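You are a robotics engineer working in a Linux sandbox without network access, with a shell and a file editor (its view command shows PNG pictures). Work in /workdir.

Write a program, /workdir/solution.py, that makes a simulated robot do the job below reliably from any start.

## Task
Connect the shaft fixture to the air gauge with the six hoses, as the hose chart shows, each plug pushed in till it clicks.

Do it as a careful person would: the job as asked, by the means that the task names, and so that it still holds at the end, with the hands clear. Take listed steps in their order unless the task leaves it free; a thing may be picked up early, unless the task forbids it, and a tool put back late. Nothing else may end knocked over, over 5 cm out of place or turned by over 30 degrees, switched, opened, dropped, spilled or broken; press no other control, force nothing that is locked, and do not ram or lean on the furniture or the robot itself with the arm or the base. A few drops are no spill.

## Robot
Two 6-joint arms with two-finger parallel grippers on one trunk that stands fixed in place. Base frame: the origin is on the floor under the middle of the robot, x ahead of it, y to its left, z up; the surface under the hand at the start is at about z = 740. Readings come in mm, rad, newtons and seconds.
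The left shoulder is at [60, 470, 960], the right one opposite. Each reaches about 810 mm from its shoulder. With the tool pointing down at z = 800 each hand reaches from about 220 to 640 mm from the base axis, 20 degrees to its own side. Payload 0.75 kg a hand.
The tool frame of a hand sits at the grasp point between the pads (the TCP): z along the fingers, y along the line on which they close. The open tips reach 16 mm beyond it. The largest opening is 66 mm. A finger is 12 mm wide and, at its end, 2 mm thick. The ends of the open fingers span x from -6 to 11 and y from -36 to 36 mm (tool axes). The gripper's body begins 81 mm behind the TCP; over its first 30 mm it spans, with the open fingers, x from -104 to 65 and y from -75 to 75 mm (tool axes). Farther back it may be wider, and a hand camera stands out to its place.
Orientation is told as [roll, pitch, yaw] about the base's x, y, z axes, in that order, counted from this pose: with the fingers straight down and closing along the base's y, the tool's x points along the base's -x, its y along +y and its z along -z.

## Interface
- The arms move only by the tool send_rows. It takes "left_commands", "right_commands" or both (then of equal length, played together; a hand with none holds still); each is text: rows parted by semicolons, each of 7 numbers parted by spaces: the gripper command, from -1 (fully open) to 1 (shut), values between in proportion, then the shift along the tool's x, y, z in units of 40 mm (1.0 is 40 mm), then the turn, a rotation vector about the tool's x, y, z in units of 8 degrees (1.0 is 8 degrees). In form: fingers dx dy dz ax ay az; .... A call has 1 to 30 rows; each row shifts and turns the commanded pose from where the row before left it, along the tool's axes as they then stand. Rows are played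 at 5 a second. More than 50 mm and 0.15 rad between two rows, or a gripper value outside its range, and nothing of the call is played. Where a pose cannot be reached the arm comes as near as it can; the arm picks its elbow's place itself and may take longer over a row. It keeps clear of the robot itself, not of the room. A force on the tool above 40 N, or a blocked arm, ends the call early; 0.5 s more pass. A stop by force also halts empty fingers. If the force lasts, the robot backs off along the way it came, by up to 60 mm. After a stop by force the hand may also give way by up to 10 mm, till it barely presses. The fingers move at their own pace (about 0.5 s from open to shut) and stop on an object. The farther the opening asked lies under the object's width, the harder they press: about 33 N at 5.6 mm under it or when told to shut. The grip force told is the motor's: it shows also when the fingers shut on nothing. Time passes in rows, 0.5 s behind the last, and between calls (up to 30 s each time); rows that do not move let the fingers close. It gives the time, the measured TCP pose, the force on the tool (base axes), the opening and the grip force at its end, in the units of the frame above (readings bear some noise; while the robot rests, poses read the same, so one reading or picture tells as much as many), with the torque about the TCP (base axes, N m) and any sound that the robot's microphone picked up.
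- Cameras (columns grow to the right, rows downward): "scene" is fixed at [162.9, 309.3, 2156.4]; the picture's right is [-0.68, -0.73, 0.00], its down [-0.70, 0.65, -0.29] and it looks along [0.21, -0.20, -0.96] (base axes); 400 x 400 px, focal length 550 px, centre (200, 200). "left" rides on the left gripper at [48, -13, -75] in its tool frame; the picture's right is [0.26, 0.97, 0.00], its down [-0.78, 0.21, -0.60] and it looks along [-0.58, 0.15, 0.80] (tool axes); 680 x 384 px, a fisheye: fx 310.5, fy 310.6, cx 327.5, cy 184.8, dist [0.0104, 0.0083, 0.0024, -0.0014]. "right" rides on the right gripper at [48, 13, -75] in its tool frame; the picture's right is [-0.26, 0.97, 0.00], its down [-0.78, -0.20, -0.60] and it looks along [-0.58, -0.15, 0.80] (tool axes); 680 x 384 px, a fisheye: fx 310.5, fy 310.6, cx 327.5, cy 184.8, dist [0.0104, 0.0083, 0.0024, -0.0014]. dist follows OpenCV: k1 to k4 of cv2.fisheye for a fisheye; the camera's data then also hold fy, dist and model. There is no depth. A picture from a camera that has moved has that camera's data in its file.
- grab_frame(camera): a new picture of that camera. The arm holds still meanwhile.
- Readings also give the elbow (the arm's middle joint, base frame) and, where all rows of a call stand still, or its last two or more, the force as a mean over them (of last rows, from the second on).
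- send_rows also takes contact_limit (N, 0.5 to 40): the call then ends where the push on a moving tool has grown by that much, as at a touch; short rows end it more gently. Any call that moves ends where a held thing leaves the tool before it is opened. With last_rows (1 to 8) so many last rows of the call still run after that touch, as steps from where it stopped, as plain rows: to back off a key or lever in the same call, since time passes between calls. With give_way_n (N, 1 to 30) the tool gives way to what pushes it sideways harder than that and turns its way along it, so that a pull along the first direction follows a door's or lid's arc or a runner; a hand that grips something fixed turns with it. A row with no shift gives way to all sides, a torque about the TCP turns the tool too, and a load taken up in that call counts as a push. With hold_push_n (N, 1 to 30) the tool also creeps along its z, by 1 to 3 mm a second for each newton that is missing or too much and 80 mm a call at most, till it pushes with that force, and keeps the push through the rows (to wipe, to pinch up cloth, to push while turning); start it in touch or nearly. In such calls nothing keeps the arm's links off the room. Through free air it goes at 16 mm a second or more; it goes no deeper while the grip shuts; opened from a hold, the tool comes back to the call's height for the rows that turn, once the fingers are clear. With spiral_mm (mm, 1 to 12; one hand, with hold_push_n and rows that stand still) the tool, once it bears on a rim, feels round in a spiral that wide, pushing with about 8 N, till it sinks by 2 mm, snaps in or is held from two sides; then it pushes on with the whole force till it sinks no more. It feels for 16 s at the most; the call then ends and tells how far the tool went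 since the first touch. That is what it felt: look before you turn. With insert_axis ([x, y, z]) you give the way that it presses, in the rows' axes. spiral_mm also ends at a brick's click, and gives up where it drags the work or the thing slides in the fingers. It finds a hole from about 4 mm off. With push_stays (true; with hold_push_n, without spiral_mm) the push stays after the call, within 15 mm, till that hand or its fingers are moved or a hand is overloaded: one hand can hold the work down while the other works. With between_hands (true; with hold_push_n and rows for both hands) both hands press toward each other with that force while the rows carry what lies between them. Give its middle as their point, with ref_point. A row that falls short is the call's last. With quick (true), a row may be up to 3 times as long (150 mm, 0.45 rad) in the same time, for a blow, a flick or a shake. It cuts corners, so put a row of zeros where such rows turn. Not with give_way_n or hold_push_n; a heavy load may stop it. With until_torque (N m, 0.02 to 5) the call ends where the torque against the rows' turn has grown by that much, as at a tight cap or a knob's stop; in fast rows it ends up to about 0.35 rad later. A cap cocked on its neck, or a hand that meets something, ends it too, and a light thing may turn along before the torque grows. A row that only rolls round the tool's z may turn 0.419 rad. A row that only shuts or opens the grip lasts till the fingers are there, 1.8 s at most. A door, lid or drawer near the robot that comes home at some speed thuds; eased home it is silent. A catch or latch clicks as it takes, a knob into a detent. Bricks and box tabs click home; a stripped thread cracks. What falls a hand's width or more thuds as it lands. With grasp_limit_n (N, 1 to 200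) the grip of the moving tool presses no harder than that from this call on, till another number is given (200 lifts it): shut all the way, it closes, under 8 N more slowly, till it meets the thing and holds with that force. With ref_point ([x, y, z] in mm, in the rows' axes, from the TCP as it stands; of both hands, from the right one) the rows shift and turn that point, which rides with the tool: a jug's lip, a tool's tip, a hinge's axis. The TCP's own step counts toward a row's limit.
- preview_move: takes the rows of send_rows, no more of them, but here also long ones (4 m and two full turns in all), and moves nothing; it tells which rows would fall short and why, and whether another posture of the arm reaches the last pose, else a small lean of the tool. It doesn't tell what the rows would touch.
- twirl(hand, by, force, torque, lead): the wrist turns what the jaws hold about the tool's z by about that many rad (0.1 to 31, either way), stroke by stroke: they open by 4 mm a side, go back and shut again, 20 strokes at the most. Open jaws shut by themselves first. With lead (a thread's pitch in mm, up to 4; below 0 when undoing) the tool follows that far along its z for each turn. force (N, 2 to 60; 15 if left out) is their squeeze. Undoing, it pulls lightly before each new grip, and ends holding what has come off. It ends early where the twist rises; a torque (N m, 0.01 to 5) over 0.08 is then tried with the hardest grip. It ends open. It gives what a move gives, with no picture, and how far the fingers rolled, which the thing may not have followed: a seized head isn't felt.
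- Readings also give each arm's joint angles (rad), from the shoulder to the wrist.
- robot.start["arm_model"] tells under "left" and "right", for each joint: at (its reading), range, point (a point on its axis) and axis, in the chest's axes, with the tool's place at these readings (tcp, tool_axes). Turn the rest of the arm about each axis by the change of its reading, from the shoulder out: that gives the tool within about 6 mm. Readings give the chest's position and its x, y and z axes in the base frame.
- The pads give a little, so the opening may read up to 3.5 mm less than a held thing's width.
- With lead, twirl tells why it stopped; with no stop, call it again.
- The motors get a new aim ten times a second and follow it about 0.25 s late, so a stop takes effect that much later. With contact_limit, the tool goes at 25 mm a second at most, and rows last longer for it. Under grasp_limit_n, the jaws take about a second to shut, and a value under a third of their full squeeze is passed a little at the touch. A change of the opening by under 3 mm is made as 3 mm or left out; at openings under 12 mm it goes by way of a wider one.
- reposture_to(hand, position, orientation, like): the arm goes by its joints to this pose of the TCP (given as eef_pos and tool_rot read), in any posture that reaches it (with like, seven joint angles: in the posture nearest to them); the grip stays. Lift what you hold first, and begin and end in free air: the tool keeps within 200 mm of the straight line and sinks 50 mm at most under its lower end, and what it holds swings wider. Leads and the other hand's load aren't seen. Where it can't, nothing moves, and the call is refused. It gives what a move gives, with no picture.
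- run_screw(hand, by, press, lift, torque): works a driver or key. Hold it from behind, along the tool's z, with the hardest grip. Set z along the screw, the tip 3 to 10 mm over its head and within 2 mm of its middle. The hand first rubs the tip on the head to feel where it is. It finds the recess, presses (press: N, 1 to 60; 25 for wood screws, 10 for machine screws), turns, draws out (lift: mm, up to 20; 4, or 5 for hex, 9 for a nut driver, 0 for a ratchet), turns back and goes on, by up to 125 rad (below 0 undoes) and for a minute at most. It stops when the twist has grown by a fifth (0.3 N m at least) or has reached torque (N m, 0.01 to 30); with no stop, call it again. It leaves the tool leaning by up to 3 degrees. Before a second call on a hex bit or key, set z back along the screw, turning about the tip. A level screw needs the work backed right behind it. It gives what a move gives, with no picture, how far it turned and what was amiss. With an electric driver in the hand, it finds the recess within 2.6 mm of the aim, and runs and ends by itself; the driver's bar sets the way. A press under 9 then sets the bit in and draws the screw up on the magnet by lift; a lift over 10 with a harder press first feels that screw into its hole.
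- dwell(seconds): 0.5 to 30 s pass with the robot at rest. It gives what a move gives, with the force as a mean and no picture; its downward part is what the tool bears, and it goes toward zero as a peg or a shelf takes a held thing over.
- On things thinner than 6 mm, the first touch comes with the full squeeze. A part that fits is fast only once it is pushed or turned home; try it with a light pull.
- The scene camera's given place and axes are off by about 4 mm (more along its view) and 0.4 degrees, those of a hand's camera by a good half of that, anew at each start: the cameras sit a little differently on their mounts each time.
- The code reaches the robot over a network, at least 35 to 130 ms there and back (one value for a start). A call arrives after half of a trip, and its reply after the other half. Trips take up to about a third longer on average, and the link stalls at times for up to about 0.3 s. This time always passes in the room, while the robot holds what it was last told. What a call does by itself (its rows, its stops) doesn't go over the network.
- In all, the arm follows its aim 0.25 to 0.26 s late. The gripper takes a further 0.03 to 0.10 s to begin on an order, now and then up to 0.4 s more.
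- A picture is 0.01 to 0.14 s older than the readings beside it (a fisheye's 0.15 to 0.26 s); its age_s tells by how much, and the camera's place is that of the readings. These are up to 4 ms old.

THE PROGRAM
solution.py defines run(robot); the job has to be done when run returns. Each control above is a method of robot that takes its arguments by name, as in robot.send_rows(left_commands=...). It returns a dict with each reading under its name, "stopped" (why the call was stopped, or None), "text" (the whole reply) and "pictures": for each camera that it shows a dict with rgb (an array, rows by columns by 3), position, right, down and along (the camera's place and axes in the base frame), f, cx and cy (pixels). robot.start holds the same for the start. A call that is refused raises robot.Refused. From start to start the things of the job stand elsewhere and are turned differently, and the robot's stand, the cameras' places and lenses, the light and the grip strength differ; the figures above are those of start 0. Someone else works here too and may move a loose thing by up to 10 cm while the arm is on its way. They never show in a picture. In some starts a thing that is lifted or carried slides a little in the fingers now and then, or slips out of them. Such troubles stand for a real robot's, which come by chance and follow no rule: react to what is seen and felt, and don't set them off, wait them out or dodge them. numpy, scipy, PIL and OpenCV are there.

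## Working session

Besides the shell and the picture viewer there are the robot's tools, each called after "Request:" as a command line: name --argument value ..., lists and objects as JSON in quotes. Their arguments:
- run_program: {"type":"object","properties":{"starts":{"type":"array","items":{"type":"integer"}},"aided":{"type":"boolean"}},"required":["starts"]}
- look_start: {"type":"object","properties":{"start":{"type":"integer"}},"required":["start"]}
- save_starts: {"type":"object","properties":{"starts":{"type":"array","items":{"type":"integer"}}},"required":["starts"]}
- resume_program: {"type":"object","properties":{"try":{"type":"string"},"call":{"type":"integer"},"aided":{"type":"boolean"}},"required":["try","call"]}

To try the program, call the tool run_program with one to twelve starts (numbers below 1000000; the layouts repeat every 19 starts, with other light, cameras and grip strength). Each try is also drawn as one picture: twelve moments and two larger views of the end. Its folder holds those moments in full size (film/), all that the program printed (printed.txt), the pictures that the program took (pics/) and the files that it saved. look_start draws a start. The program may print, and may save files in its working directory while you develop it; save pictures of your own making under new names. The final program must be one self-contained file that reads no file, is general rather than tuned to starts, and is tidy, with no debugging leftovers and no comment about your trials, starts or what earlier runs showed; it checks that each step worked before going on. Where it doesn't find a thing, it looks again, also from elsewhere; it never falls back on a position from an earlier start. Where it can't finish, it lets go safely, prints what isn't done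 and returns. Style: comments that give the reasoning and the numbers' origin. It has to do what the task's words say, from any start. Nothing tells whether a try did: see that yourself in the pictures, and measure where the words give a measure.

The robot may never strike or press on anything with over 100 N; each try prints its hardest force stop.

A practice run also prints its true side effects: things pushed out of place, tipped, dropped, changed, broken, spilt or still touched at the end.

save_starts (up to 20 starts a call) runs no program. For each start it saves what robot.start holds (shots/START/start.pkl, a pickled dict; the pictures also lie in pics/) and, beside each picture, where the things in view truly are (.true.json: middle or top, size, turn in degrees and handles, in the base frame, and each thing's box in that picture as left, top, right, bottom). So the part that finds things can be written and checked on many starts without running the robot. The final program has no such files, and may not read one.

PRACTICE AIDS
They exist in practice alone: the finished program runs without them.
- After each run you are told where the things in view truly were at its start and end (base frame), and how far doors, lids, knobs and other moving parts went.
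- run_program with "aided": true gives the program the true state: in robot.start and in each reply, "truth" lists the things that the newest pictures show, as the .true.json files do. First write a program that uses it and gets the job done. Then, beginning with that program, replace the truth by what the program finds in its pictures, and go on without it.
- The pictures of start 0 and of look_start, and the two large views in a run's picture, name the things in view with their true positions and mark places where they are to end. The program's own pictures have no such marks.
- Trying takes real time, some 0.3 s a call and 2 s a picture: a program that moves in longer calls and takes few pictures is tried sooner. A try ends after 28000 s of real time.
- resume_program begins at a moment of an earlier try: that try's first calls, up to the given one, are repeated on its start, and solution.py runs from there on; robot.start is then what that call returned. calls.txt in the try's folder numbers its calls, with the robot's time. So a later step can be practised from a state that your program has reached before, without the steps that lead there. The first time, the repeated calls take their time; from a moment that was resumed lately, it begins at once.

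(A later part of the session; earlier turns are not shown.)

```bash
cd /workdir && cat src/40_grasp.py src/45_insert.py src/50_job.py; cat dev.py devtools.py flow.py summ.py
```

```text
CARRY_Z = SOCKET_Z + 37         # a carried plug's height: well over the plugged hoses
WIDE_OPEN = 66.0
PICK_OPENING = 25.0             # leaves 4 mm on each side of the hexagon's corners
GRIP_POINT = -4.5               # on the plug's axis; the fingers end 9 mm before a socket's face
PAD_X = 2.6                     # the pads' middle in the tool frame


def label(socket):
    return "ABCDEF"[socket[1]] if socket[0] == "fixture" else str(socket[1] + 1)


class Hold:
    """How a plug lies in the fingers: its middle and its axes in the tool frame."""

    def __init__(self, p, R):
        self.p, self.R = p, R

    @classmethod
    def between(cls, tool, plug):
        return cls((plug.p - tool[0]) @ tool[1], tool[1].T @ plug.R)

    @classmethod
    def nominal(cls, lean, point=GRIP_POINT, z=10.0):
        """The plug's axis passes the pads' middle at this z, with its own `point`."""
        R = tool_axes(np.radians(lean)).T
        return cls([PAD_X, 0, z] - point * R[:, 0], R)

    def plug_pose(self, p, R):
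        return p + R @ self.p, R @ self.R

    def tool_pose(self, middle, yaw, roll=0.0):
        """The tool's pose that puts the plug level at this place and heading."""
        axis = self.R[:, 0]
        side = unit(np.cross(axis, [0, 0, 1.0]))
        R = plug_axes(yaw, 0, roll) @ np.array([axis, side, np.cross(axis, side)])
        return middle - R @ self.p, R

    def fit_to_push(self):
        """Leaning enough, on the hexagon, and not at the very end of the fingers."""
        axis = self.R[:, 0]
        point = (PAD_X - self.p[0]) / axis[0]
        return 12 < np.degrees(np.arcsin(axis[2])) < 42 and -14 < point < 2 and self.p[2] + point * axis[2] < 14


def grasp_pose(plug, lean, roll, reverse=False):
    """Fingers round the hexagon, as deep as the bench allows."""
    R = plug_axes(plug.yaw + np.pi * reverse, np.arcsin(plug.R[2, 0]) * (1 - 2 * reverse)) @ tool_axes(lean, 0, roll)
    p = plug.p + GRIP_POINT * plug.R[:, 0] - R @ [PAD_X, 0, 6]
    lowest = (p + gripper_points(PICK_OPENING) @ R.T)[:, 2].min()
    return p + R[:, 2] * min(0, lowest - BENCH_Z) / -R[2, 2], R


def backed_off(pose, distance):
    return pose[0] - distance * pose[1][:, 2], pose[1]


def clearance(pose, opening, obstacles, load=()):
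    points = pose[0] + np.r_[gripper_points(opening), np.reshape(load, (-1, 3))] @ pose[1].T
    return min(part.distance(points).min() for part in obstacles)


def socket_roll(arm, socket, hold):
    """The least roll toward its own side with which the arm has length to spare for the push."""
    survey = arm.rig.survey
    inward = survey.block(socket[0])[1]
    for roll, slack in ((0, 45), (5, 42), (10, 38), (15, 34), (20, 22)):
        roll = -arm.side * np.radians(roll)
        poses = [hold.tool_pose(survey.socket(*socket) - gap * inward, np.arctan2(inward[1], inward[0]), roll)
                 for gap in (PLUG_SHOULDER, 70)]
        if all(arm.reaches(*pose, slack) for pose in poses):
            return roll
    return None


def grasps(arm, plug, leans, reverse=False, slack=10):
    """The grasps that the arm reaches without touching anything, the plainest first."""
    obstacles = arm.rig.survey.obstacles()
    options = [(lean, roll) for lean in leans for roll in (0, -5, 5, -10, 10)]
    for lean, roll in sorted(options, key=lambda o: abs(o[0] - leans[0]) + 1.5 * abs(o[1])):
        pose = grasp_pose(plug, np.radians(lean), np.radians(roll), reverse)
        way = [backed_off(pose, distance) for distance in (0, 35, 70)]
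        if all(arm.reaches(*p, slack) for p in way) and min(clearance(p, PICK_OPENING, obstacles) for p in way) > 3 \
                and arm.turns_back(*pose):
            yield pose


def grasp_for_socket(arm, plug, socket, slack=10):
    """A lean of 15 degrees or more keeps the flaring fingers off the socket's face."""
    for pose in grasps(arm, plug, (25, 28, 22, 32, 19, 16), slack=slack):
        if socket_roll(arm, socket, Hold.between(pose, plug)) is not None:
            return pose
    return None


def any_grasp(arm, plug):
    """For shifting a plug on the bench, the fingers may also stand upright or face its tail."""
    for reverse in (False, True):
        for pose in grasps(arm, plug, (22, 28, 35, 15, 8, 0, -8), reverse):
            return pose
    return None


def measure_hold(arm, view, hold):
    """The plug lies flat between the pads; it may have slid, tipped and rolled onto its flats.
    Gives the hold and the strength of the edges that bear it out."""
    def pose_of(x):
        R = hold.R @ plug_axes(x[3], x[4], x[5])
        return view.tool_p + view.tool_R @ (hold.p + hold.R @ x[:3]), view.tool_R @ R

    def fit(x, spread):
        return fit_edges(view, lambda p, R: plug_edges(view, p, R), pose_of, x, spread)

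    spin = np.radians(30) if arm.reading("width") < 13.4 else 0.0
    x, strength = fit([0, 0, 0, 0, 0, spin], [2.0, 0.4, 1.2, 0.006, 0.025, 0.12])
    trace("hold", arm, x=x[:3], angles=np.degrees(x[3:]), strength=strength)
    view.hold = pose_of(x)
    return Hold(hold.p + hold.R @ x[:3], hold.R @ plug_axes(x[3], x[4])), strength


def boot_colour(view, p, R):
    """The colour of a held plug's boot. In the hand's shadow it is darker by 0.45 (as a
    logarithm) than it would be on the bench."""
    toward = unit(np.cross(R[:, 0], np.cross(view.p - p, R[:, 0])))
    side = np.cross(R[:, 0], toward)
    boot = np.array([p + x * R[:, 0] + 5.8 * (np.cos(a) * toward + np.sin(a) * side)
                     for x in (-15, -18, -21) for a in np.linspace(-0.7, 0.7, 5)])
    bench = lattice(range(-110, 10, 6), range(-120, 121, 6)) + [*view.tool_p[:2], BENCH_Z]
    bench = bench[view.shows(bench) & ~view.behind_fingers(bench, 2)]
    boot, bench = (np.median(view.sample(points[None], view.log_rgb)[0], axis=0) for points in (boot, bench))
    return COLOURS[np.argmax(colour_shares(boot - bench + 0.45))]
class Insertion:
    """A held plug on its way into a socket. Places are those of the plug's tip, told from the
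    socket's mouth as (depth, left, up)."""
    STANDOFF = -26.0
    SEATED = PLUG_TIP - PLUG_SHOULDER
    # A call ends as blocked where the waist trails by 0.13 rad.
    WAIST_TORQUE = 1000 * 0.108 * Arm.STIFFNESS[0]

    def __init__(self, arm, hold, socket):
        self.arm, self.hold, self.socket, self.survey = arm, hold, socket, arm.rig.survey
        self.roll = socket_roll(arm, socket, hold) or 0.0
        self.offset = np.zeros(2)

    def frame(self):
        inward = self.survey.block(self.socket[0])[1]
        return self.survey.socket(*self.socket), np.array([inward, np.cross(UP, inward), UP])

    def pose(self, depth):
        mouth, axes = self.frame()
        middle = mouth + np.r_[depth - PLUG_TIP, self.offset] @ axes
        return self.hold.tool_pose(middle, np.arctan2(axes[0, 1], axes[0, 0]), self.roll)

    def tip(self):
        (mouth, axes), (p, R) = self.frame(), self.hold.plug_pose(*self.arm.pose())
        return axes @ (p + PLUG_TIP * R[:, 0] - mouth)

    def inspect(self):
        """From the standoff the camera has both the plug and its socket in view."""
        view = self.arm.look()
        seen = self.survey.observe(view, [self.socket[0]], 3)
        self.hold = measure_hold(self.arm, self.hold, view)
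        trace("inspect", self.arm, seen=seen, tip=self.tip())

    def line_up(self):
        """Creep up to 3 mm before the mouth; where that ends too far aside, take a new run-up."""
        for attempt in range(4):
            if attempt:
                self.arm.creep(self.pose(-18), free=False)
            for depth in (-17, -10, -3)[bool(attempt):]:
                self.arm.creep(self.pose(depth))
            trace("lined", self.arm, tip=self.tip(), off=self.offset)
            if np.linalg.norm(self.tip()[1:] - self.offset) < 1.4:
                return

    def enter(self):
        """Get the nipple into the bore, whose chamfer catches it within about 1.8 mm. Each miss
        rules out a patch of the face; the next try aims at the likeliest place that is left."""
        places = lattice(*[np.arange(-5, 5.1, 0.5)] * 2)[:, :2]
        nearness = np.exp(-((places[:, None] - places) ** 2).sum(-1) / (2 * 1.3 ** 2))
        belief = nearness[len(places) // 2].copy()
        for _ in range(6):
            self.inspect()
            self.offset = places[np.argmax(nearness @ belief)]
            self.line_up()
            self.arm.creep(self.pose(6), rows=4, free=False)
            trace("poked", self.arm, tip=self.tip())
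            for force in (4, 7):
                if self.tip()[0] > 1.2:
                    self.press(force)
                if self.tip()[0] > 4.5:
                    return
            belief *= 0.1 + ramp(np.linalg.norm(places - self.tip()[1:], axis=1), 1.2, 2.4)
            self.arm.move(self.pose(self.STANDOFF), step=8, rest=3, free=False)
        raise Setback(f"the plug does not enter socket {label(self.socket)}")

    def press(self, force, lift=0.0, shake=True):
        """Push along the socket's axis. Where that asks too much of the soft waist, the push
        turns toward the line from the shoulder, and the bore takes the sideways part."""
        mouth, axes = self.frame()
        levers = np.cross(mouth - self.arm.chain.shoulder, axes)[:, 2]
        torque = levers[0] * force
        side = (np.clip(torque, -self.WAIST_TORQUE, self.WAIST_TORQUE) - torque) / levers[1]
        self.arm.press(self.pose(self.tip()[0] + np.sign(force)), mouth, [force, side, lift] @ axes, shake)
        trace("push", self.arm, F=force, side=side, lift=lift, tip=self.tip())

    def push_home(self):
        """Push ever harder, until the click; tells whether it came. A pushed plug tends to
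        buckle up or down in the fingers, so the tool's height is steered back meanwhile."""
        clicks, lift = self.arm.rig.clicks, 0.0
        for force in (9, 13, 17, 20, 23, 26, 29, 32, 34):
            self.press(force, lift)
            depth, _, height = self.tip()
            lift = np.clip(lift - 0.3 * (height - self.offset[1]), -4, 4)
            if self.arm.rig.clicks > clicks or depth > self.SEATED + 5:
                break
        self.press(0, shake=False)
        return self.arm.rig.clicks > clicks
def is_near(a, b, mm, degrees):
    return np.linalg.norm(a[0] - b[0]) < mm and np.linalg.norm(rotvec(a[1].T @ b[1])) < np.radians(degrees)


class Job:
    def __init__(self, robot):
        self.rig = Rig(robot)
        self.survey, self.arms = self.rig.survey, list(self.rig.arms.values())
        self.loose = []         # the plugs on the bench, as last seen, the newest first
        self.active = None

    # ---- getting about

    def use(self, arm):
        """One arm works at a time; the other waits at its own side."""
        if self.active not in (None, arm):
            self.active.opening = 66.0
            self.travel(self.active, parked(self.active))
        self.active = arm

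    def travel(self, arm, goal, hold=None, rest=1):
        """Up, across and down; where a block or a plug is in the way, back from it first."""
        here, obstacles = arm.pose(), self.survey.obstacles()
        height = CARRY_Z + 12
        plug = () if hold is None else hold.p + np.concatenate([part.corners for part in PLUG]) @ hold.R.T

        def room(pose):
            return clearance(pose, 66.0 if arm.opening > PICK_OPENING else PICK_OPENING, obstacles, plug)

        def via(pose, x, z):
            return np.array([min(pose[0][0], x), pose[0][1], max(pose[0][2], z)]), pose[1]

        best, enough = None, min(8, room(here) - 1, room(goal) - 1)
        for low in (height, here[0][2] + 8):
            for x in (np.inf, 480, 450, 420):
                way = [via(here, np.inf, min(low, height)), via(here, x, min(low, height)), via(here, x, height),
                       via(goal, x, height), via(goal, np.inf, height), goal]
                way = [b for a, b in zip([here] + way, way) if b is goal or not is_near(a, b, 2, 1)]
                steps = [pose for a, b in zip([here] + way, way) for pose in poses_between(a, b, 15)]
                if min(arm.chain.stretch(*pose) for pose in steps) > 2 and min(map(room, steps)) >= enough:
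                    return arm.move(*way, step=35 if hold is None else 25, rest=rest, free=hold is None)
        raise Setback("no clear way")

    # ---- finding plugs

    def scan(self, arm):
        """Look, and bring the list of loose plugs up to date."""
        bench = BenchMap(arm.look(), self.survey)
        bench.found = found = bench.plugs()

        def outdated(old):
            gaps = [(np.linalg.norm(new.p - old.p), new.colour == old.colour) for new in found]
            plain = bench.valid[bench.cells(old.p + lattice((-35, 0, 25), (-9, 9)) @ old.R.T)].all()
            return plain and unit(bench.view.p - old.p)[2] > 0.75 or any(gap < 10 + 15 * same for gap, same in gaps)

        self.loose = found + [old for old in self.loose if not outdated(old)]
        return bench

    def look_down(self, arm, x, y, z):
        self.use(arm)
        arm.opening = 66.0
        self.travel(arm, (np.array([x, y, z], float), tool_axes(0.0)), rest=2)
        return self.scan(arm)

    def overview(self, arm):
        for x, y in ((400, 330), (430, 200), (380, 40)):
            self.look_down(arm, x, arm.side * y, 980)

    # ---- picking and putting down

    def pick(self, arm, plug, plan):
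        """Take a plug off the bench; plan(plug) gives the grasp for the plug as it now lies."""
        self.use(arm)
        arm.opening = PICK_OPENING
        pose = plan(plug)
        for _ in range(4):
            self.travel(arm, backed_off(pose, 70), rest=3)
            bench = self.scan(arm)
            same = [new for new in bench.found if new.colour == plug.colour and np.linalg.norm(new.p - plug.p) < 45]
            if not same:
                self.loose = [old for old in self.loose if old is not plug]
                raise Setback(f"the {plug.colour} plug is not where it was")
            plug = min(same, key=lambda new: np.linalg.norm(new.p - plug.p))
            pose = plan(plug)
            if pose is None:
                raise Setback(f"the {plug.colour} plug has moved out of reach")
            if is_near(arm.pose(), backed_off(pose, 70), 15, 12):
                break
        for attempt in range(3):
            arm.move(backed_off(pose, 34), step=15, free=not attempt)
            for distance in (25, 17):
                arm.creep(backed_off(pose, distance))
            miss = arm.pose()[0] - backed_off(pose, 17)[0]
            trace("above", arm, err=miss, plug=plug.p, yaw=np.degrees(plug.yaw), q=plug.quality)
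            if np.linalg.norm(miss) < 2.0:
                break
        arm.creep(backed_off(pose, -1.0), rows=5, free=False)
        trace("down", arm, err=arm.pose()[0] - pose[0])
        arm.grip(0.0, rest=4)
        trace("shut", arm, err=arm.pose()[0] - pose[0])
        self.loose = [old for old in self.loose if old is not plug]
        hold = Hold.between(arm.pose(), plug)
        axis = unit(hold.R[:, 0] * [1, 0, 1])
        hold = Hold(hold.p * [1, 0, 1], np.c_[axis, [0, 1, 0], np.cross(axis, [0, 1, 0])])
        if not 11.5 < arm.reading("width") < 16:
            arm.grip(PICK_OPENING)
            arm.move(backed_off(arm.pose(), 70))
            raise Setback(f"the fingers did not close on the {plug.colour} plug")
        return hold

    def relay_spot(self, giver, hold, taker, socket, bench, colour):
        """The barest place in reach of both arms."""
        spots = []
        for yaw in np.radians([0, 15, -15, 30, -30]):
            for p in lattice(range(330, 470, 15), range(-90, 100, 15), BENCH_Z + PLUG_RADIUS):
                cells = bench.cells(p + lattice(range(-40, 40, 4), range(-24, 25, 4)) @ plug_axes(yaw).T)
                clutter = np.maximum(bench.thing[cells], 0.3 * ~bench.valid[cells]).mean()
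                spots.append((100 * clutter + abs(yaw) + np.linalg.norm(p[:2] - [390, -20 * giver.side]) / 60, p, yaw))
        for _, p, yaw in sorted(spots, key=lambda spot: spot[0]):
            pose = hold.tool_pose(p, yaw)
            if giver.reaches(*pose) and giver.reaches(pose[0] + 70 * UP, pose[1]) \
                    and grasp_for_socket(taker, Plug(p, plug_axes(yaw), colour, 1), socket, slack=35):
                return p, yaw
        raise Setback("no place to hand over")

    def put_down(self, arm, hold, p, yaw, colour):
        pose = hold.tool_pose(p, yaw)
        self.travel(arm, (pose[0] + 15 * UP, pose[1]), hold)
        arm.move((pose[0] - 1.0 * UP, pose[1]), step=8, rest=1, free=False)
        trace("put", arm, err=arm.pose()[0] - pose[0])
        arm.grip(PICK_OPENING)
        arm.move(backed_off(pose, 70), step=25, rest=3)
        self.loose.insert(0, Plug(p, plug_axes(yaw), colour, 1))
        self.scan(arm)

    # ---- plugging in

    def insert(self, arm, hold, socket, colour):
        way = Insertion(arm, hold, socket)
        self.travel(arm, way.pose(way.STANDOFF), hold, rest=3)
        way.enter()
        clicked = way.push_home()
        self.survey.filled[socket] = colour
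        arm.grip(PICK_OPENING)
        arm.move(backed_off(arm.pose(), 70), step=20, rest=3)
        arm.look()
        trace("done" if clicked else "NOCLICK", arm, socket=label(socket))

    def connect(self, colour, socket):
        """Bring one loose plug of this colour into this socket."""
        plugs = [plug for plug in self.loose if plug.colour == colour]
        if not plugs:
            for arm in self.arms:
                self.overview(arm)
            raise Setback(f"no {colour} plug in sight")
        plugs.sort(key=lambda plug: np.linalg.norm(plug.p - self.survey.socket(*socket)))
        sample = Plug(np.array([400, 0, BENCH_Z + PLUG_RADIUS]), np.eye(3), colour, 1)
        usual = Hold.between(grasp_pose(sample, np.radians(25), 0), sample)
        rolls = {arm: socket_roll(arm, socket, usual) for arm in self.arms}
        taker = min((arm for arm in rolls if rolls[arm] is not None), key=lambda arm: (abs(rolls[arm]), arm.side))
        for plug in plugs:
            if grasp_for_socket(taker, plug, socket):
                hold = self.pick(taker, plug, lambda plug: grasp_for_socket(taker, plug, socket))
                return self.insert(taker, hold, socket, colour)
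        for plug in plugs:
            for giver in sorted(self.arms, key=lambda arm: -arm.side * plug.p[1]):
                def plan(plug):
                    return next(grasps(giver, plug, (20, 25, 15, 10, 5, 0)), None)
                if plan(plug):
                    bench = self.look_down(giver, 370, giver.side * 20, 930)
                    hold = self.pick(giver, plug, plan)
                    return self.put_down(giver, hold, *self.relay_spot(giver, hold, taker, socket, bench, colour), colour)
        raise Setback(f"no {colour} plug in reach")
import glob, pickle, json, sys, time, os
for _f in sorted(glob.glob('/workdir/src/*.py')): exec(compile(open(_f).read(),_f,'exec'))
exec(open('/workdir/devtools.py').read())
import glob, pickle, json, sys, time, os, traceback
np.set_printoptions(precision=2,suppress=True,linewidth=200)
REC=None
def log(*a):
    if REC: REC.log(*a)
    else: print(*a)
def _strip(r):
    r=dict(r)
    if r.get('pictures'): r['pictures']={c:{k:v for k,v in d.items() if k!='rgb'} for c,d in r['pictures'].items()}
    return r
def _png(rgb): return cv2.imencode('.png',np.asarray(rgb)[...,:3],[cv2.IMWRITE_PNG_COMPRESSION,1])[1]
def rundir(run): return glob.glob(f'/workdir/runs/{run}*')[0]
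class Rec:
    """Wraps the robot, records every call; can first replay an earlier try's replies."""
    def __init__(s,robot,replay=None,upto=10**9,out='out.txt'):
        global REC; REC=s
        s.r=robot; s.calls=[]; s.f=open(out,'w',buffering=1); s.views=[]; s.old=[]; s.files={}
        s.Refused=robot.Refused if robot else RuntimeError
        if replay:
            D=record(replay); s.old=D['calls'][:upto]; s.start=D['start']; s.files=D['files']
        else: s.start=robot.start
    def __getattr__(s,n):
        def f(**k):
            i=len(s.calls)
            if i<len(s.old):
                n0,k0,r=s.old[i]
                if n0!=n: raise SystemExit(f'replay differs at {i+1}: {n0} {n}')
                if k0!=k and not getattr(s,'warned',0) is True: s.warned=True; s.log('REPLAY ARGS DIFFER')
                s.calls.append((n0,k0,r)); r=_strip(r)
                if n=='grab_frame': r['pictures'][k['camera']]['rgb']=cv2.imread(s.files[i])[...,::-1].copy()
                return r
            if s.r is None: raise SystemExit('end of replay')
            r=getattr(s.r,n)(**k); s.calls.append((n,k,_strip(r))); return r
        return f
    def log(s,*a): print(f'[{len(s.calls)}]',*a,file=s.f)
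    def save(s,rig=None):
        pickle.dump({'start':s.start,'calls':s.calls,'files':{i:f for i,f in s.files.items() if i<len(s.old)},'views':[(i,{k:x for k,x in v.__dict__.items() if k not in('rgb','log_rgb')}) for i,v in s.views],'x':rig and rig.survey.x},open('rec.pkl','wb'))
def record(run):
    d=rundir(run); D=pickle.load(open(d+'/rec.pkl','rb'))
    new=[i for i,c in enumerate(D['calls']) if c[0]=='grab_frame' and i not in D['files']]
    F=sorted(glob.glob(d+'/pics/*.png'),key=lambda f:int(os.path.basename(f).split('_')[0])); F=F[len(F)-len(new):]
    D['files'].update(zip(new,F)); return D
_look=Arm.look
def look(arm,*a):
    v=_look(arm,*a)
    if REC: REC.views.append((len(REC.calls)-1,v))
    return v
Arm.look=look
def load(run):
    D=record(run); V={}
    S=Survey({h:Chain(D['start']['arm_model'][h],np.round(D['start']['chest position'])) for h in HANDS}); S.x=D['x']; S.known={'fixture','gauge'}
    for i,d in D['views']:
        v=HandView.__new__(HandView); v.__dict__=dict(d); v.rgb=cv2.imread(D['files'][i])[...,::-1].copy(); v.call=i+1; V[i+1]=v
    return S,V,D
def status(arm):
    p,R=arm.pose(); r=arm.rig.readings
    return f"{arm.hand[0]} t={r['clock']} p={p.round(1)} rpy={np.degrees(Rotation.from_matrix(R@TOOL_DOWN).as_euler('xyz')).round(1)} F={arm.reading('force')} w={arm.reading('width')} {r['stopped'] or ''} {r.get('heard') or ''}"
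def draw(view,sets,box=None,s=4,gamma=0.7):
    """sets: list of (pieces in world, colour)."""
    a=(255*(view.rgb/255.)**gamma).astype(np.uint8)[...,::-1]
    if box is None:
        c=view.project(sets[0][0].reshape(-1,3)); c=(c.max(0)+c.min(0))/2; box=(int(c[0]-55),int(c[1]-70),110,140)
    M=np.array([[s,0,-box[0]*s],[0,s,-box[1]*s]],float); a=cv2.warpAffine(a,M,(int(box[2]*s),int(box[3]*s)),flags=cv2.INTER_CUBIC)
    for P,col in sets:
        if col is None: continue
        for u in (view.project(P)-box[:2])*s: cv2.line(a,tuple((u[0]*16).astype(int).tolist()),tuple((u[1]*16).astype(int).tolist()),col,1,cv2.LINE_AA,4)
    return np.ascontiguousarray(a[::-1,::-1])
def trace(tag,arm,**k):
    r=arm.rig.readings; p,R=arm.pose()
    log(tag,arm.hand[0],f"t={r['clock']:.0f}",' '.join(f'{a}={np.round(b,2 if a in("q","strength") else 1) if not isinstance(b,str) else b}' for a,b in k.items()),f"F={arm.reading('force')} w={arm.reading('width')}",r.get('heard') or '')
def checkpoint(job,name=None):
    if REC is None or REC.r is None and name is None: return
    robot=job.rig.robot; job.rig.robot=None; rd=job.rig.readings; job.rig.readings=_strip(rd)
    try: pickle.dump(job,open(name or f'ck{len(REC.calls)}.pkl','wb'))
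    finally: job.rig.robot=robot; job.rig.readings=rd
def restore(robot,run,call):
    job=pickle.load(open(f'{rundir(run)}/ck{call}.pkl','rb')); job.rig.robot=robot; return job
HandView.__getstate__=lambda v:{k:x for k,x in v.__dict__.items() if k not in('rgb','log_rgb')}
import sys; sys.path.insert(0,'/workdir')
from dev import *
PLAN=[('blue',('gauge',0)),('blue',('fixture',1)),('black',('fixture',4)),('white',('gauge',4)),('white',('fixture',5)),('black',('gauge',5)),('red',('fixture',0)),('red',('gauge',1)),('green',('gauge',2)),('green',('fixture',3)),('yellow',('fixture',2)),('yellow',('gauge',3))]
def run(robot):
    robot=Rec(robot); job=Job(robot); rig=job.rig; S=rig.survey
    try:
        for arm in job.arms: arm.unwind(*parked(arm))
        for arm in job.arms:
            job.use(arm); anchor_camera(arm)
            survey_blocks(arm,((330,200,860),(330,40,860)))
            job.overview(arm)
        log([(P.colour,P.p.round().tolist()) for P in job.loose])
        for colour,socket in PLAN:
            for _ in range(4):
                log('=====',colour,label(socket)); checkpoint(job)
                try: job.connect(colour,socket)
                except Setback as e:
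                    log('SETBACK',e)
                    if job.active.opening==0:
                        arm=job.active; arm.look(); arm.grip(25); arm.move(backed_off(arm.pose(),70),rest=3); arm.look(); break
                if socket in S.filled: break
    except Exception: log(traceback.format_exc())
    finally: robot.save(rig)
import sys,re,glob
for d in sorted(glob.glob(f'/workdir/runs/{sys.argv[1]}*')):
    print(d.split('/')[-1]); line=''
    for l in open(d+'/out.txt'):
        m=re.match(r'\[(\d+)\] (\S+)(.*)',l)
        if not m: print('   ',l.rstrip()[:200]); continue
        c,k,r=m.groups()
        if k=='=====': print(line); line=f' [{c}]{r}:'
        elif k=='SETBACK': line+=' !'+r[:70]
        elif k=='shut': line+=' '+r[1]+'G'+re.search(r'w=(\S+)',r)[1]
        elif k=='put': line+=' put'
        elif k=='poked': line+=' p'
        elif k=='push' and 'snap' in r: line+=' snap@'+re.search(r'F=(\d+)',r)[1]+' d='+re.search(r'tip=\[\s*(\S+)',r)[1]
        elif k in('done','NOCLICK'): line+=' '+k
        elif k in ('note',): line+=' {'+r.strip()[:90]+'}'
    print(line)
```

```bash
cd /workdir && python summ.py 019 | cut -c1-220; ls runs/019_start20 | head -20; cat show.py mont.py t18.py | head -80
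```

```text
019_start20

 [61] blue 1: rG14.6 p p snap@26 d=16.9 done
 [94] blue B: rG14.6 put
 [110] blue B: ! no blue plug in sight
 [124] blue B: rG14.6 put
 [138] blue B: rG14.6 put
 [152] black E: rG14.6 p p snap@29 d=16.5 done
 [186] white 5: rG14.6 p p snap@26 d=14.9 done
 [220] white F: ! the white plug is not where it was
 [222] white F: ! no white plug in sight
 [236] white F: rG14.6 p snap@32 d=17.1 done
 [269] black 6: ! the black plug is not where it was
 [273] black 6: ! no black plug in sight
 [287] black 6: ! the black plug is not where it was
 [291] black 6: ! no black plug in sight
 [305] red A: lG14.6 p snap@26 d=13.9 done
 [330] red 2: ! the red plug has moved out of reach
 [335] red 2: lG14.6 put
 [350] red 2: ! the red plug is not where it was
 [353] red 2: lG14.6 put
 [368] green 3: rG14.6 p snap@26 d=14.7 done
 [393] green D: rG14.6 p snap@32 d=15.6 done
 [423] yellow C: lG14.6 p snap@29 d=14.5 done
 [456] yellow 4: lG14.6 put
 [475] yellow 4: ! the yellow plug has moved out of reach
 [478] yellow 4: ! the yellow plug has moved out of reach
 [480] yellow 4: ! the yellow plug has moved out of reach
019_start22

 [59] blue 1: rG14.6 p snap@29 d=14. done
 [88] blue B: rG14.6 put
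 [104] blue B: lG14.6 put
 [122] blue B: lG12.8 p p snap@23 d=13.4 done
 [157] black E: rG14.6 p snap@23 d=16.4 done
 [184] white 5: rG14.6 p p snap@29 d=15.7 done
 [219] white F: rG14.6 p snap@29 d=22.3 done
 [251] black 6: rG14.6 ! no place to hand over
 [264] red A: lG14.6 p snap@29 d=21.6 done
 [293] red 2: rG6.1 ! the fingers did not close on the red plug
 [305] red 2: ! no red plug in sight
 [319] red 2: lG3.8 ! the fingers did not close on the red plug
 [334] red 2: ! no red plug in sight
 [347] green 3: rG14.6 p p snap@29 d=19.2 done
 [383] green D: rG14.6 p snap@26 d=14. done
 [416] yellow C: lG14.6 p snap@32 d=21.8 done
 [446] yellow 4: lG14.6 put
 [465] yellow 4: rG14.2 put
 [482] yellow 4: ! no yellow plug in sight
 [496] yellow 4: rG14.6 p p p p p p ! the plug does not enter socket 4
019_start23

 [59] blue 1: rG14.4 p snap@29 d=17.3 done
 [85] blue B: rG14.4 put
 [99] blue B: lG14.4 p snap@26 d=17.8 done
 [129] black E: rG14.4 p p p p p snap@29 d=19.2 done
 [186] white 5: rG14.4 p snap@26 d=14.1 done
 [212] white F: rG14.4 p p snap@23 d=16.4 done
 [246] black 6: ! the black plug is not where it was
 [248] black 6: ! no black plug in sight
 [262] black 6: ! the black plug is not where it was
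 [264] black 6: ! no black plug in sight
 [278] red A: lG14.4 p p snap@26 d=16.9 done
 [318] red 2: lG12.8 put
 [338] red 2: rG14.4 p p snap@26 d=15.9 done
 [373] green 3: rG14.4 p NOCLICK
 [399] green D: rG14.4 put
 [415] green D: ! the green plug has moved out of reach
 [418] green D: rG14.4 put
 [435] green D: lG14.4 p p snap@26 d=18.5 done
 [471] yellow C: lG14.4 p snap@23 d=16.1 done
 [497] yellow 4: lG14.4 put
 [511] yellow 4: ! the yellow plug is not where it was
 [514] yellow 4: lG14.4 put
 [529] yellow 4: ! the yellow plug is not where it was
019_start25

 [63] blue 1: rG14.4 p snap@29 d=17.7 done
 [89] blue B: rG14.4 put
 [105] blue B: ! no blue plug in sight
 [119] blue B: rG14.4 put
 [133] blue B: rG14.4 put
 [147] black E: rG14.4 p snap@32 d=15.3 done
 [176] white 5: rG14.4 p snap@29 d=16.5 done
 [205] white F: ! the white plug is not where it was
 [207] white F: ! no white plug in sight
 [221] white F: rG14.4 p snap@20 d=13.1 done
 [244] black 6: lG14.4 ! no place to hand over
 [258] red A: lG14.4 p snap@32 d=17.2 done
 [285] red 2: ! the red plug is not where it was
 [289] red 2: lG14.4 put
 [303] red 2: rG14.4 p snap@26 d=15.6 done
 [328] green 3: rG14.4 p snap@29 d=16.3 done
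 [356] green D: rG14.4 put
 [372] green D: ! the green plug has moved out of reach
 [375] green D: rG14.4 put
 [392] green D: lG12.9 p p ! stopped in row 10 (left hand): the force on the tool passed its limit
 [427] yellow C: lG14.4 p snap@20 d=15. done
 [458] yellow 4: lG14.4 put
 [478] yellow 4: ! the yellow plug is not where it was
 [481] yellow 4: lG14.4 put
 [496] yellow 4: ! the yellow plug is not where it was
calls.txt
ck110.pkl
ck124.pkl
ck138.pkl
ck152.pkl
ck186.pkl
ck220.pkl
ck222.pkl
ck236.pkl
ck269.pkl
ck273.pkl
ck287.pkl
ck291.pkl
ck305.pkl
ck330.pkl
ck335.pkl
ck350.pkl
ck353.pkl
ck368.pkl
ck393.pkl
from dev import *
from mont import mont
def show(run,calls=None,last=6,cols=3,s=0.93,crop=None):
    S,V,D=load(run); ims=[]
    for c in calls or sorted(V)[-last:]:
        c=min(V,key=lambda k:abs(k-c)); v=V[c]; sets=[]
        if hasattr(v,'hold'): p,R=v.hold; sets.append((p+plug_edges(v,p,R)@R.T,(255,0,255)))
        a=draw(v,sets or [(None,None)],crop or (0,0,680,384),s,0.8); cv2.putText(a,str(c),(3,16),0,.6,(0,255,0),2); ims.append(a)
    mont(ims,'v/a.png',cols,1,flip=False)
if __name__=='__main__':
    show(sys.argv[1],[int(a) for a in sys.argv[2:]] or None)
import sys, cv2, numpy as np
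def mont(files,out,cols=2,s=1.4,flip=True,crop=None):
    ims=[]
    for f in files:
        a=cv2.imread(f) if isinstance(f,str) else f
        if flip and a.shape[1]==680: a=a[::-1,::-1]
        if crop: a=a[crop[1]:crop[3],crop[0]:crop[2]]
        a=cv2.resize(a,None,fx=s,fy=s,interpolation=cv2.INTER_CUBIC)
        if isinstance(f,str): cv2.putText(a,f.split('/')[-1][:-4],(3,14),0,0.5,(0,255,0),1)
        ims.append(a)
    H=max(a.shape[0] for a in ims); W=max(a.shape[1] for a in ims)
    ims=[cv2.copyMakeBorder(a,0,H-a.shape[0],0,W-a.shape[1],0) for a in ims]
    while len(ims)%cols: ims.append(np.zeros_like(ims[0]))
    cv2.imwrite(out,np.vstack([np.hstack(ims[i:i+cols]) for i in range(0,len(ims),cols)]))
if __name__=='__main__':
    mont(sys.argv[4:],sys.argv[1],int(sys.argv[2]),float(sys.argv[3]))
from dev import *
from mont import mont
import re
def over(run):
    S,V,D=load(run)
    calls=[int(m) for m in re.findall(r'\[(\d+)\] OVER',open(rundir(run)+'/out.txt').read())]
    for v in V.values(): S.place(v)
    return S,[V[c] for c in calls],D
if __name__=='__main__':
    S,O,D=over(sys.argv[1])
    mont([v.rgb[...,::-1].copy() for v in O],'v/a.png',3,0.95)
```

View /workdir/start0/pics/000_scene.png

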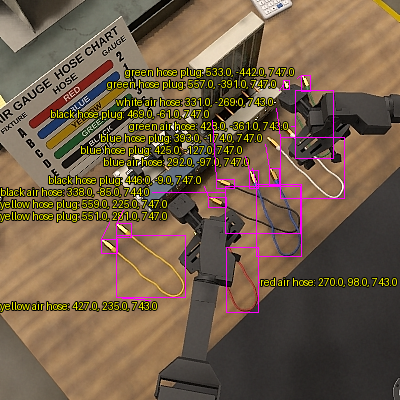

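```bash
cd /workdir && ls runs/019_start23 | grep -v ck; ls runs/019_start23/film | tail -4; python - <<'E'
import cv2,glob
from mont import mont
F=[sorted(glob.glob(f'runs/019_start{s}/film/*'))[-1] for s in (20,22,23,25)]
print([cv2.imread(f).shape for f in F])
E
```

```text
calls.txt
film
film.png
out.txt
pics
printed.txt
rec.pkl
solution.py
08_619s.png
09_725s.png
10_850s.png
11_950s.png
[(400, 640, 3), (400, 640, 3), (400, 640, 3), (400, 640, 3)]
```

View /workdir/runs/019_start23/film.png

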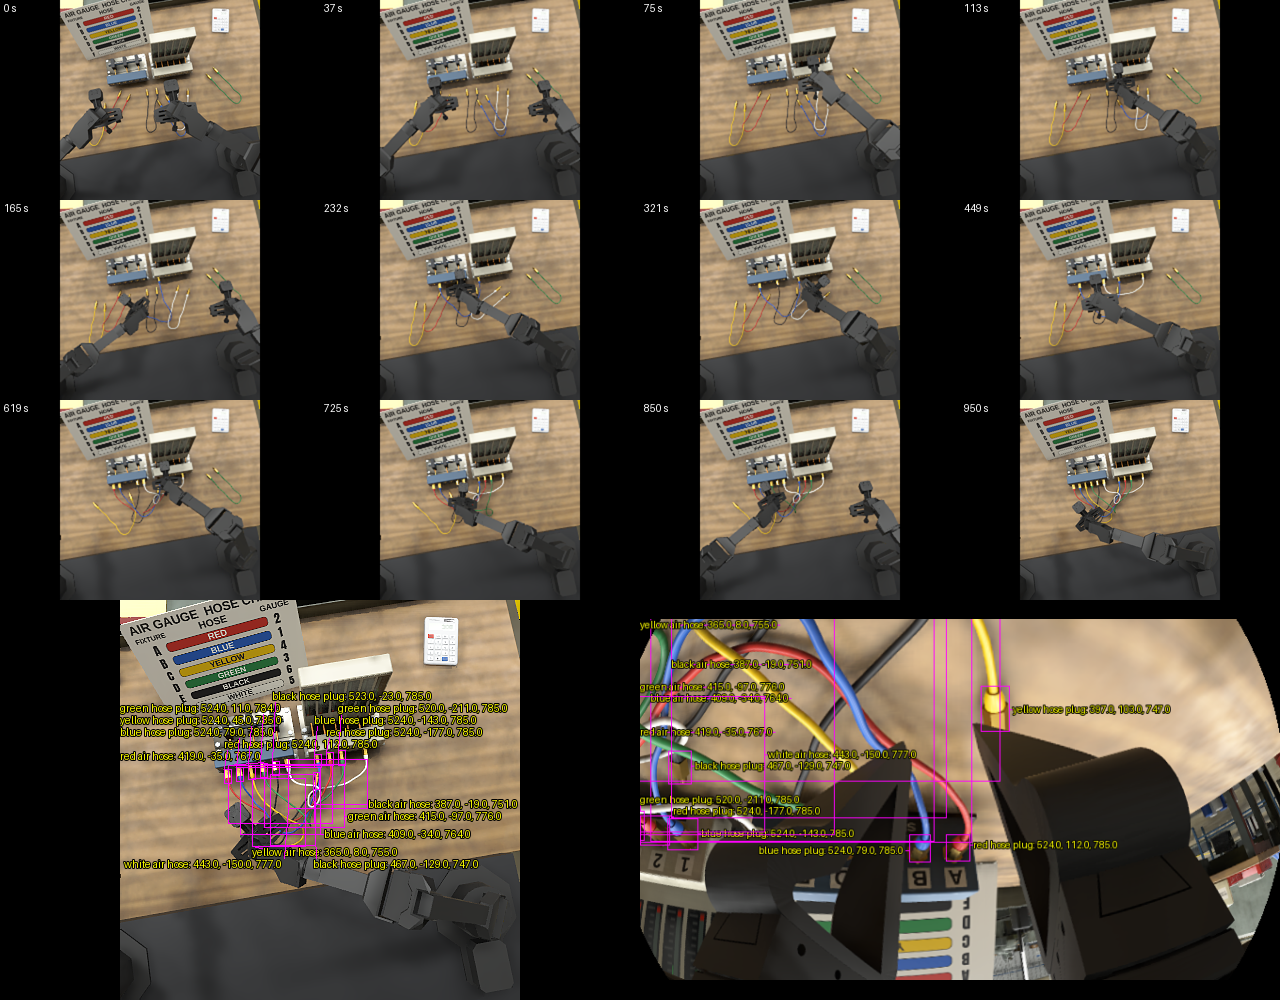

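```bash
cd /workdir && python - <<'E'
import re,glob
import numpy as np
for d in sorted(glob.glob('runs/019*')):
    line='';out=[]
    for l in open(d+'/out.txt'):
        m=re.match(r'\[(\d+)\] (\S+)(.*)',l)
        if not m: continue
        c,k,r=m.groups()
        t=re.search(r'tip=\[\s*(\S+)',r)
        if k=='poked': line+=' |p'+t[1]
        elif k=='push':
            F=int(re.search(r'F=(\d+)',r)[1])
            if F in(4,7,9,13,17): line+=f' {F}:{t[1]}'
        elif k=='=====' and line: out.append(line); line=''
    print('\n'.join(out[:6]))
E
grep -h "^\[[0-9]*\] hold" runs/019*/out.txt | sed 's/.*strength=\([0-9.]*\).*/\1/' | sort | tr '\n' ' '
```

```text
 |p1.7 4:3.1 7:4.3 |p1.7 4:3.9 7:5.7 9:8.6 13:9.4 17:9.8
 |p1.7 4:2.6 7:4.1 |p3.2 4:4.1 7:5.3 9:7.5 13:8.9 17:10.
 |p0. |p1.5 4:3.3 7:4.7 9:8.1 13:9.4 17:10.3
 |p2. 4:3.8 7:4.7 9:8. 13:8.5 17:8.8
 |p3.6 4:4.6 9:7.7 13:8.6 17:9.1
 |p4. 4:4.5 9:7.9 13:9.1 17:10.
 |p3.1 4:3.5 7:4.7 9:7.7 13:8.5 17:9.2
 |p2.2 4:3.7 7:4.4 |p3.1 4:3.5 7:6. 9:8.2 13:10.1 17:10.7
 |p3.2 4:5.7 9:8.2 13:10.9 17:11.8
 |p-0.5 |p3.2 4:4.2 7:4.6 9:6.7 13:8. 17:9.
 |p2.7 4:4.3 7:4.9 9:7.7 13:8.6 17:10.
 |p3.8 4:4.7 9:7.6 13:9.3 17:9.9
 |p2.2 4:4.3 7:5.3 9:8.3 13:9.9 17:10.6
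 |p3.8 4:4.9 9:7.1 13:9.2 17:10.3
 |p1.5 4:1. |p-1.2 |p1.7 4:2.8 7:3.2 |p-0.1 |p3. 4:4.2 7:4.9 9:5.3 13:6.7 17:8.3
 |p3.7 4:4.7 9:7. 13:8.5 17:9.3
 |p2.1 4:3.2 7:4.2 |p3.1 4:4. 7:4.6 9:7.7 13:9.2 17:10.6
 |p1.4 4:3. 7:4.3 |p1.8 4:3.7 7:7.5 9:8.7 13:9.8 17:10.4
 |p1.9 4:4.2 7:4.6 9:5.2 13:7.9 17:10.
 |p3.5 4:4.5 9:7.4 13:8.8 17:9.1
 |p2.5 4:3.3 7:4.6 9:6. 13:8.5 17:9.1
 |p2.9 4:4. 7:5.1 9:7. 13:8.7 17:10.
 |p2. 4:3.9 7:5. 9:6.2 13:8.5 17:9.6
 |p4.2 4:5.1 9:8.2 13:10.2 17:10.9
0.55 0.57 0.57 0.57 0.58 0.58 0.63 0.63 0.64 0.65 0.65 0.66 0.66 0.67 0.67 0.67 0.68 0.68 0.68 0.69 0.69 0.69 0.7 0.71 0.71 0.71 0.71 0.71 0.71 0.71 0.71 0.72 0.72 0.72 0.72 0.72 0.72 0.72 0.73 0.73 0.73 0.73 0.73 0.74 0.74 0.74 0.75 0.75 0.75 0.75 0.75 0.75 0.76 0.76 0.76 0.76 0.77 
```

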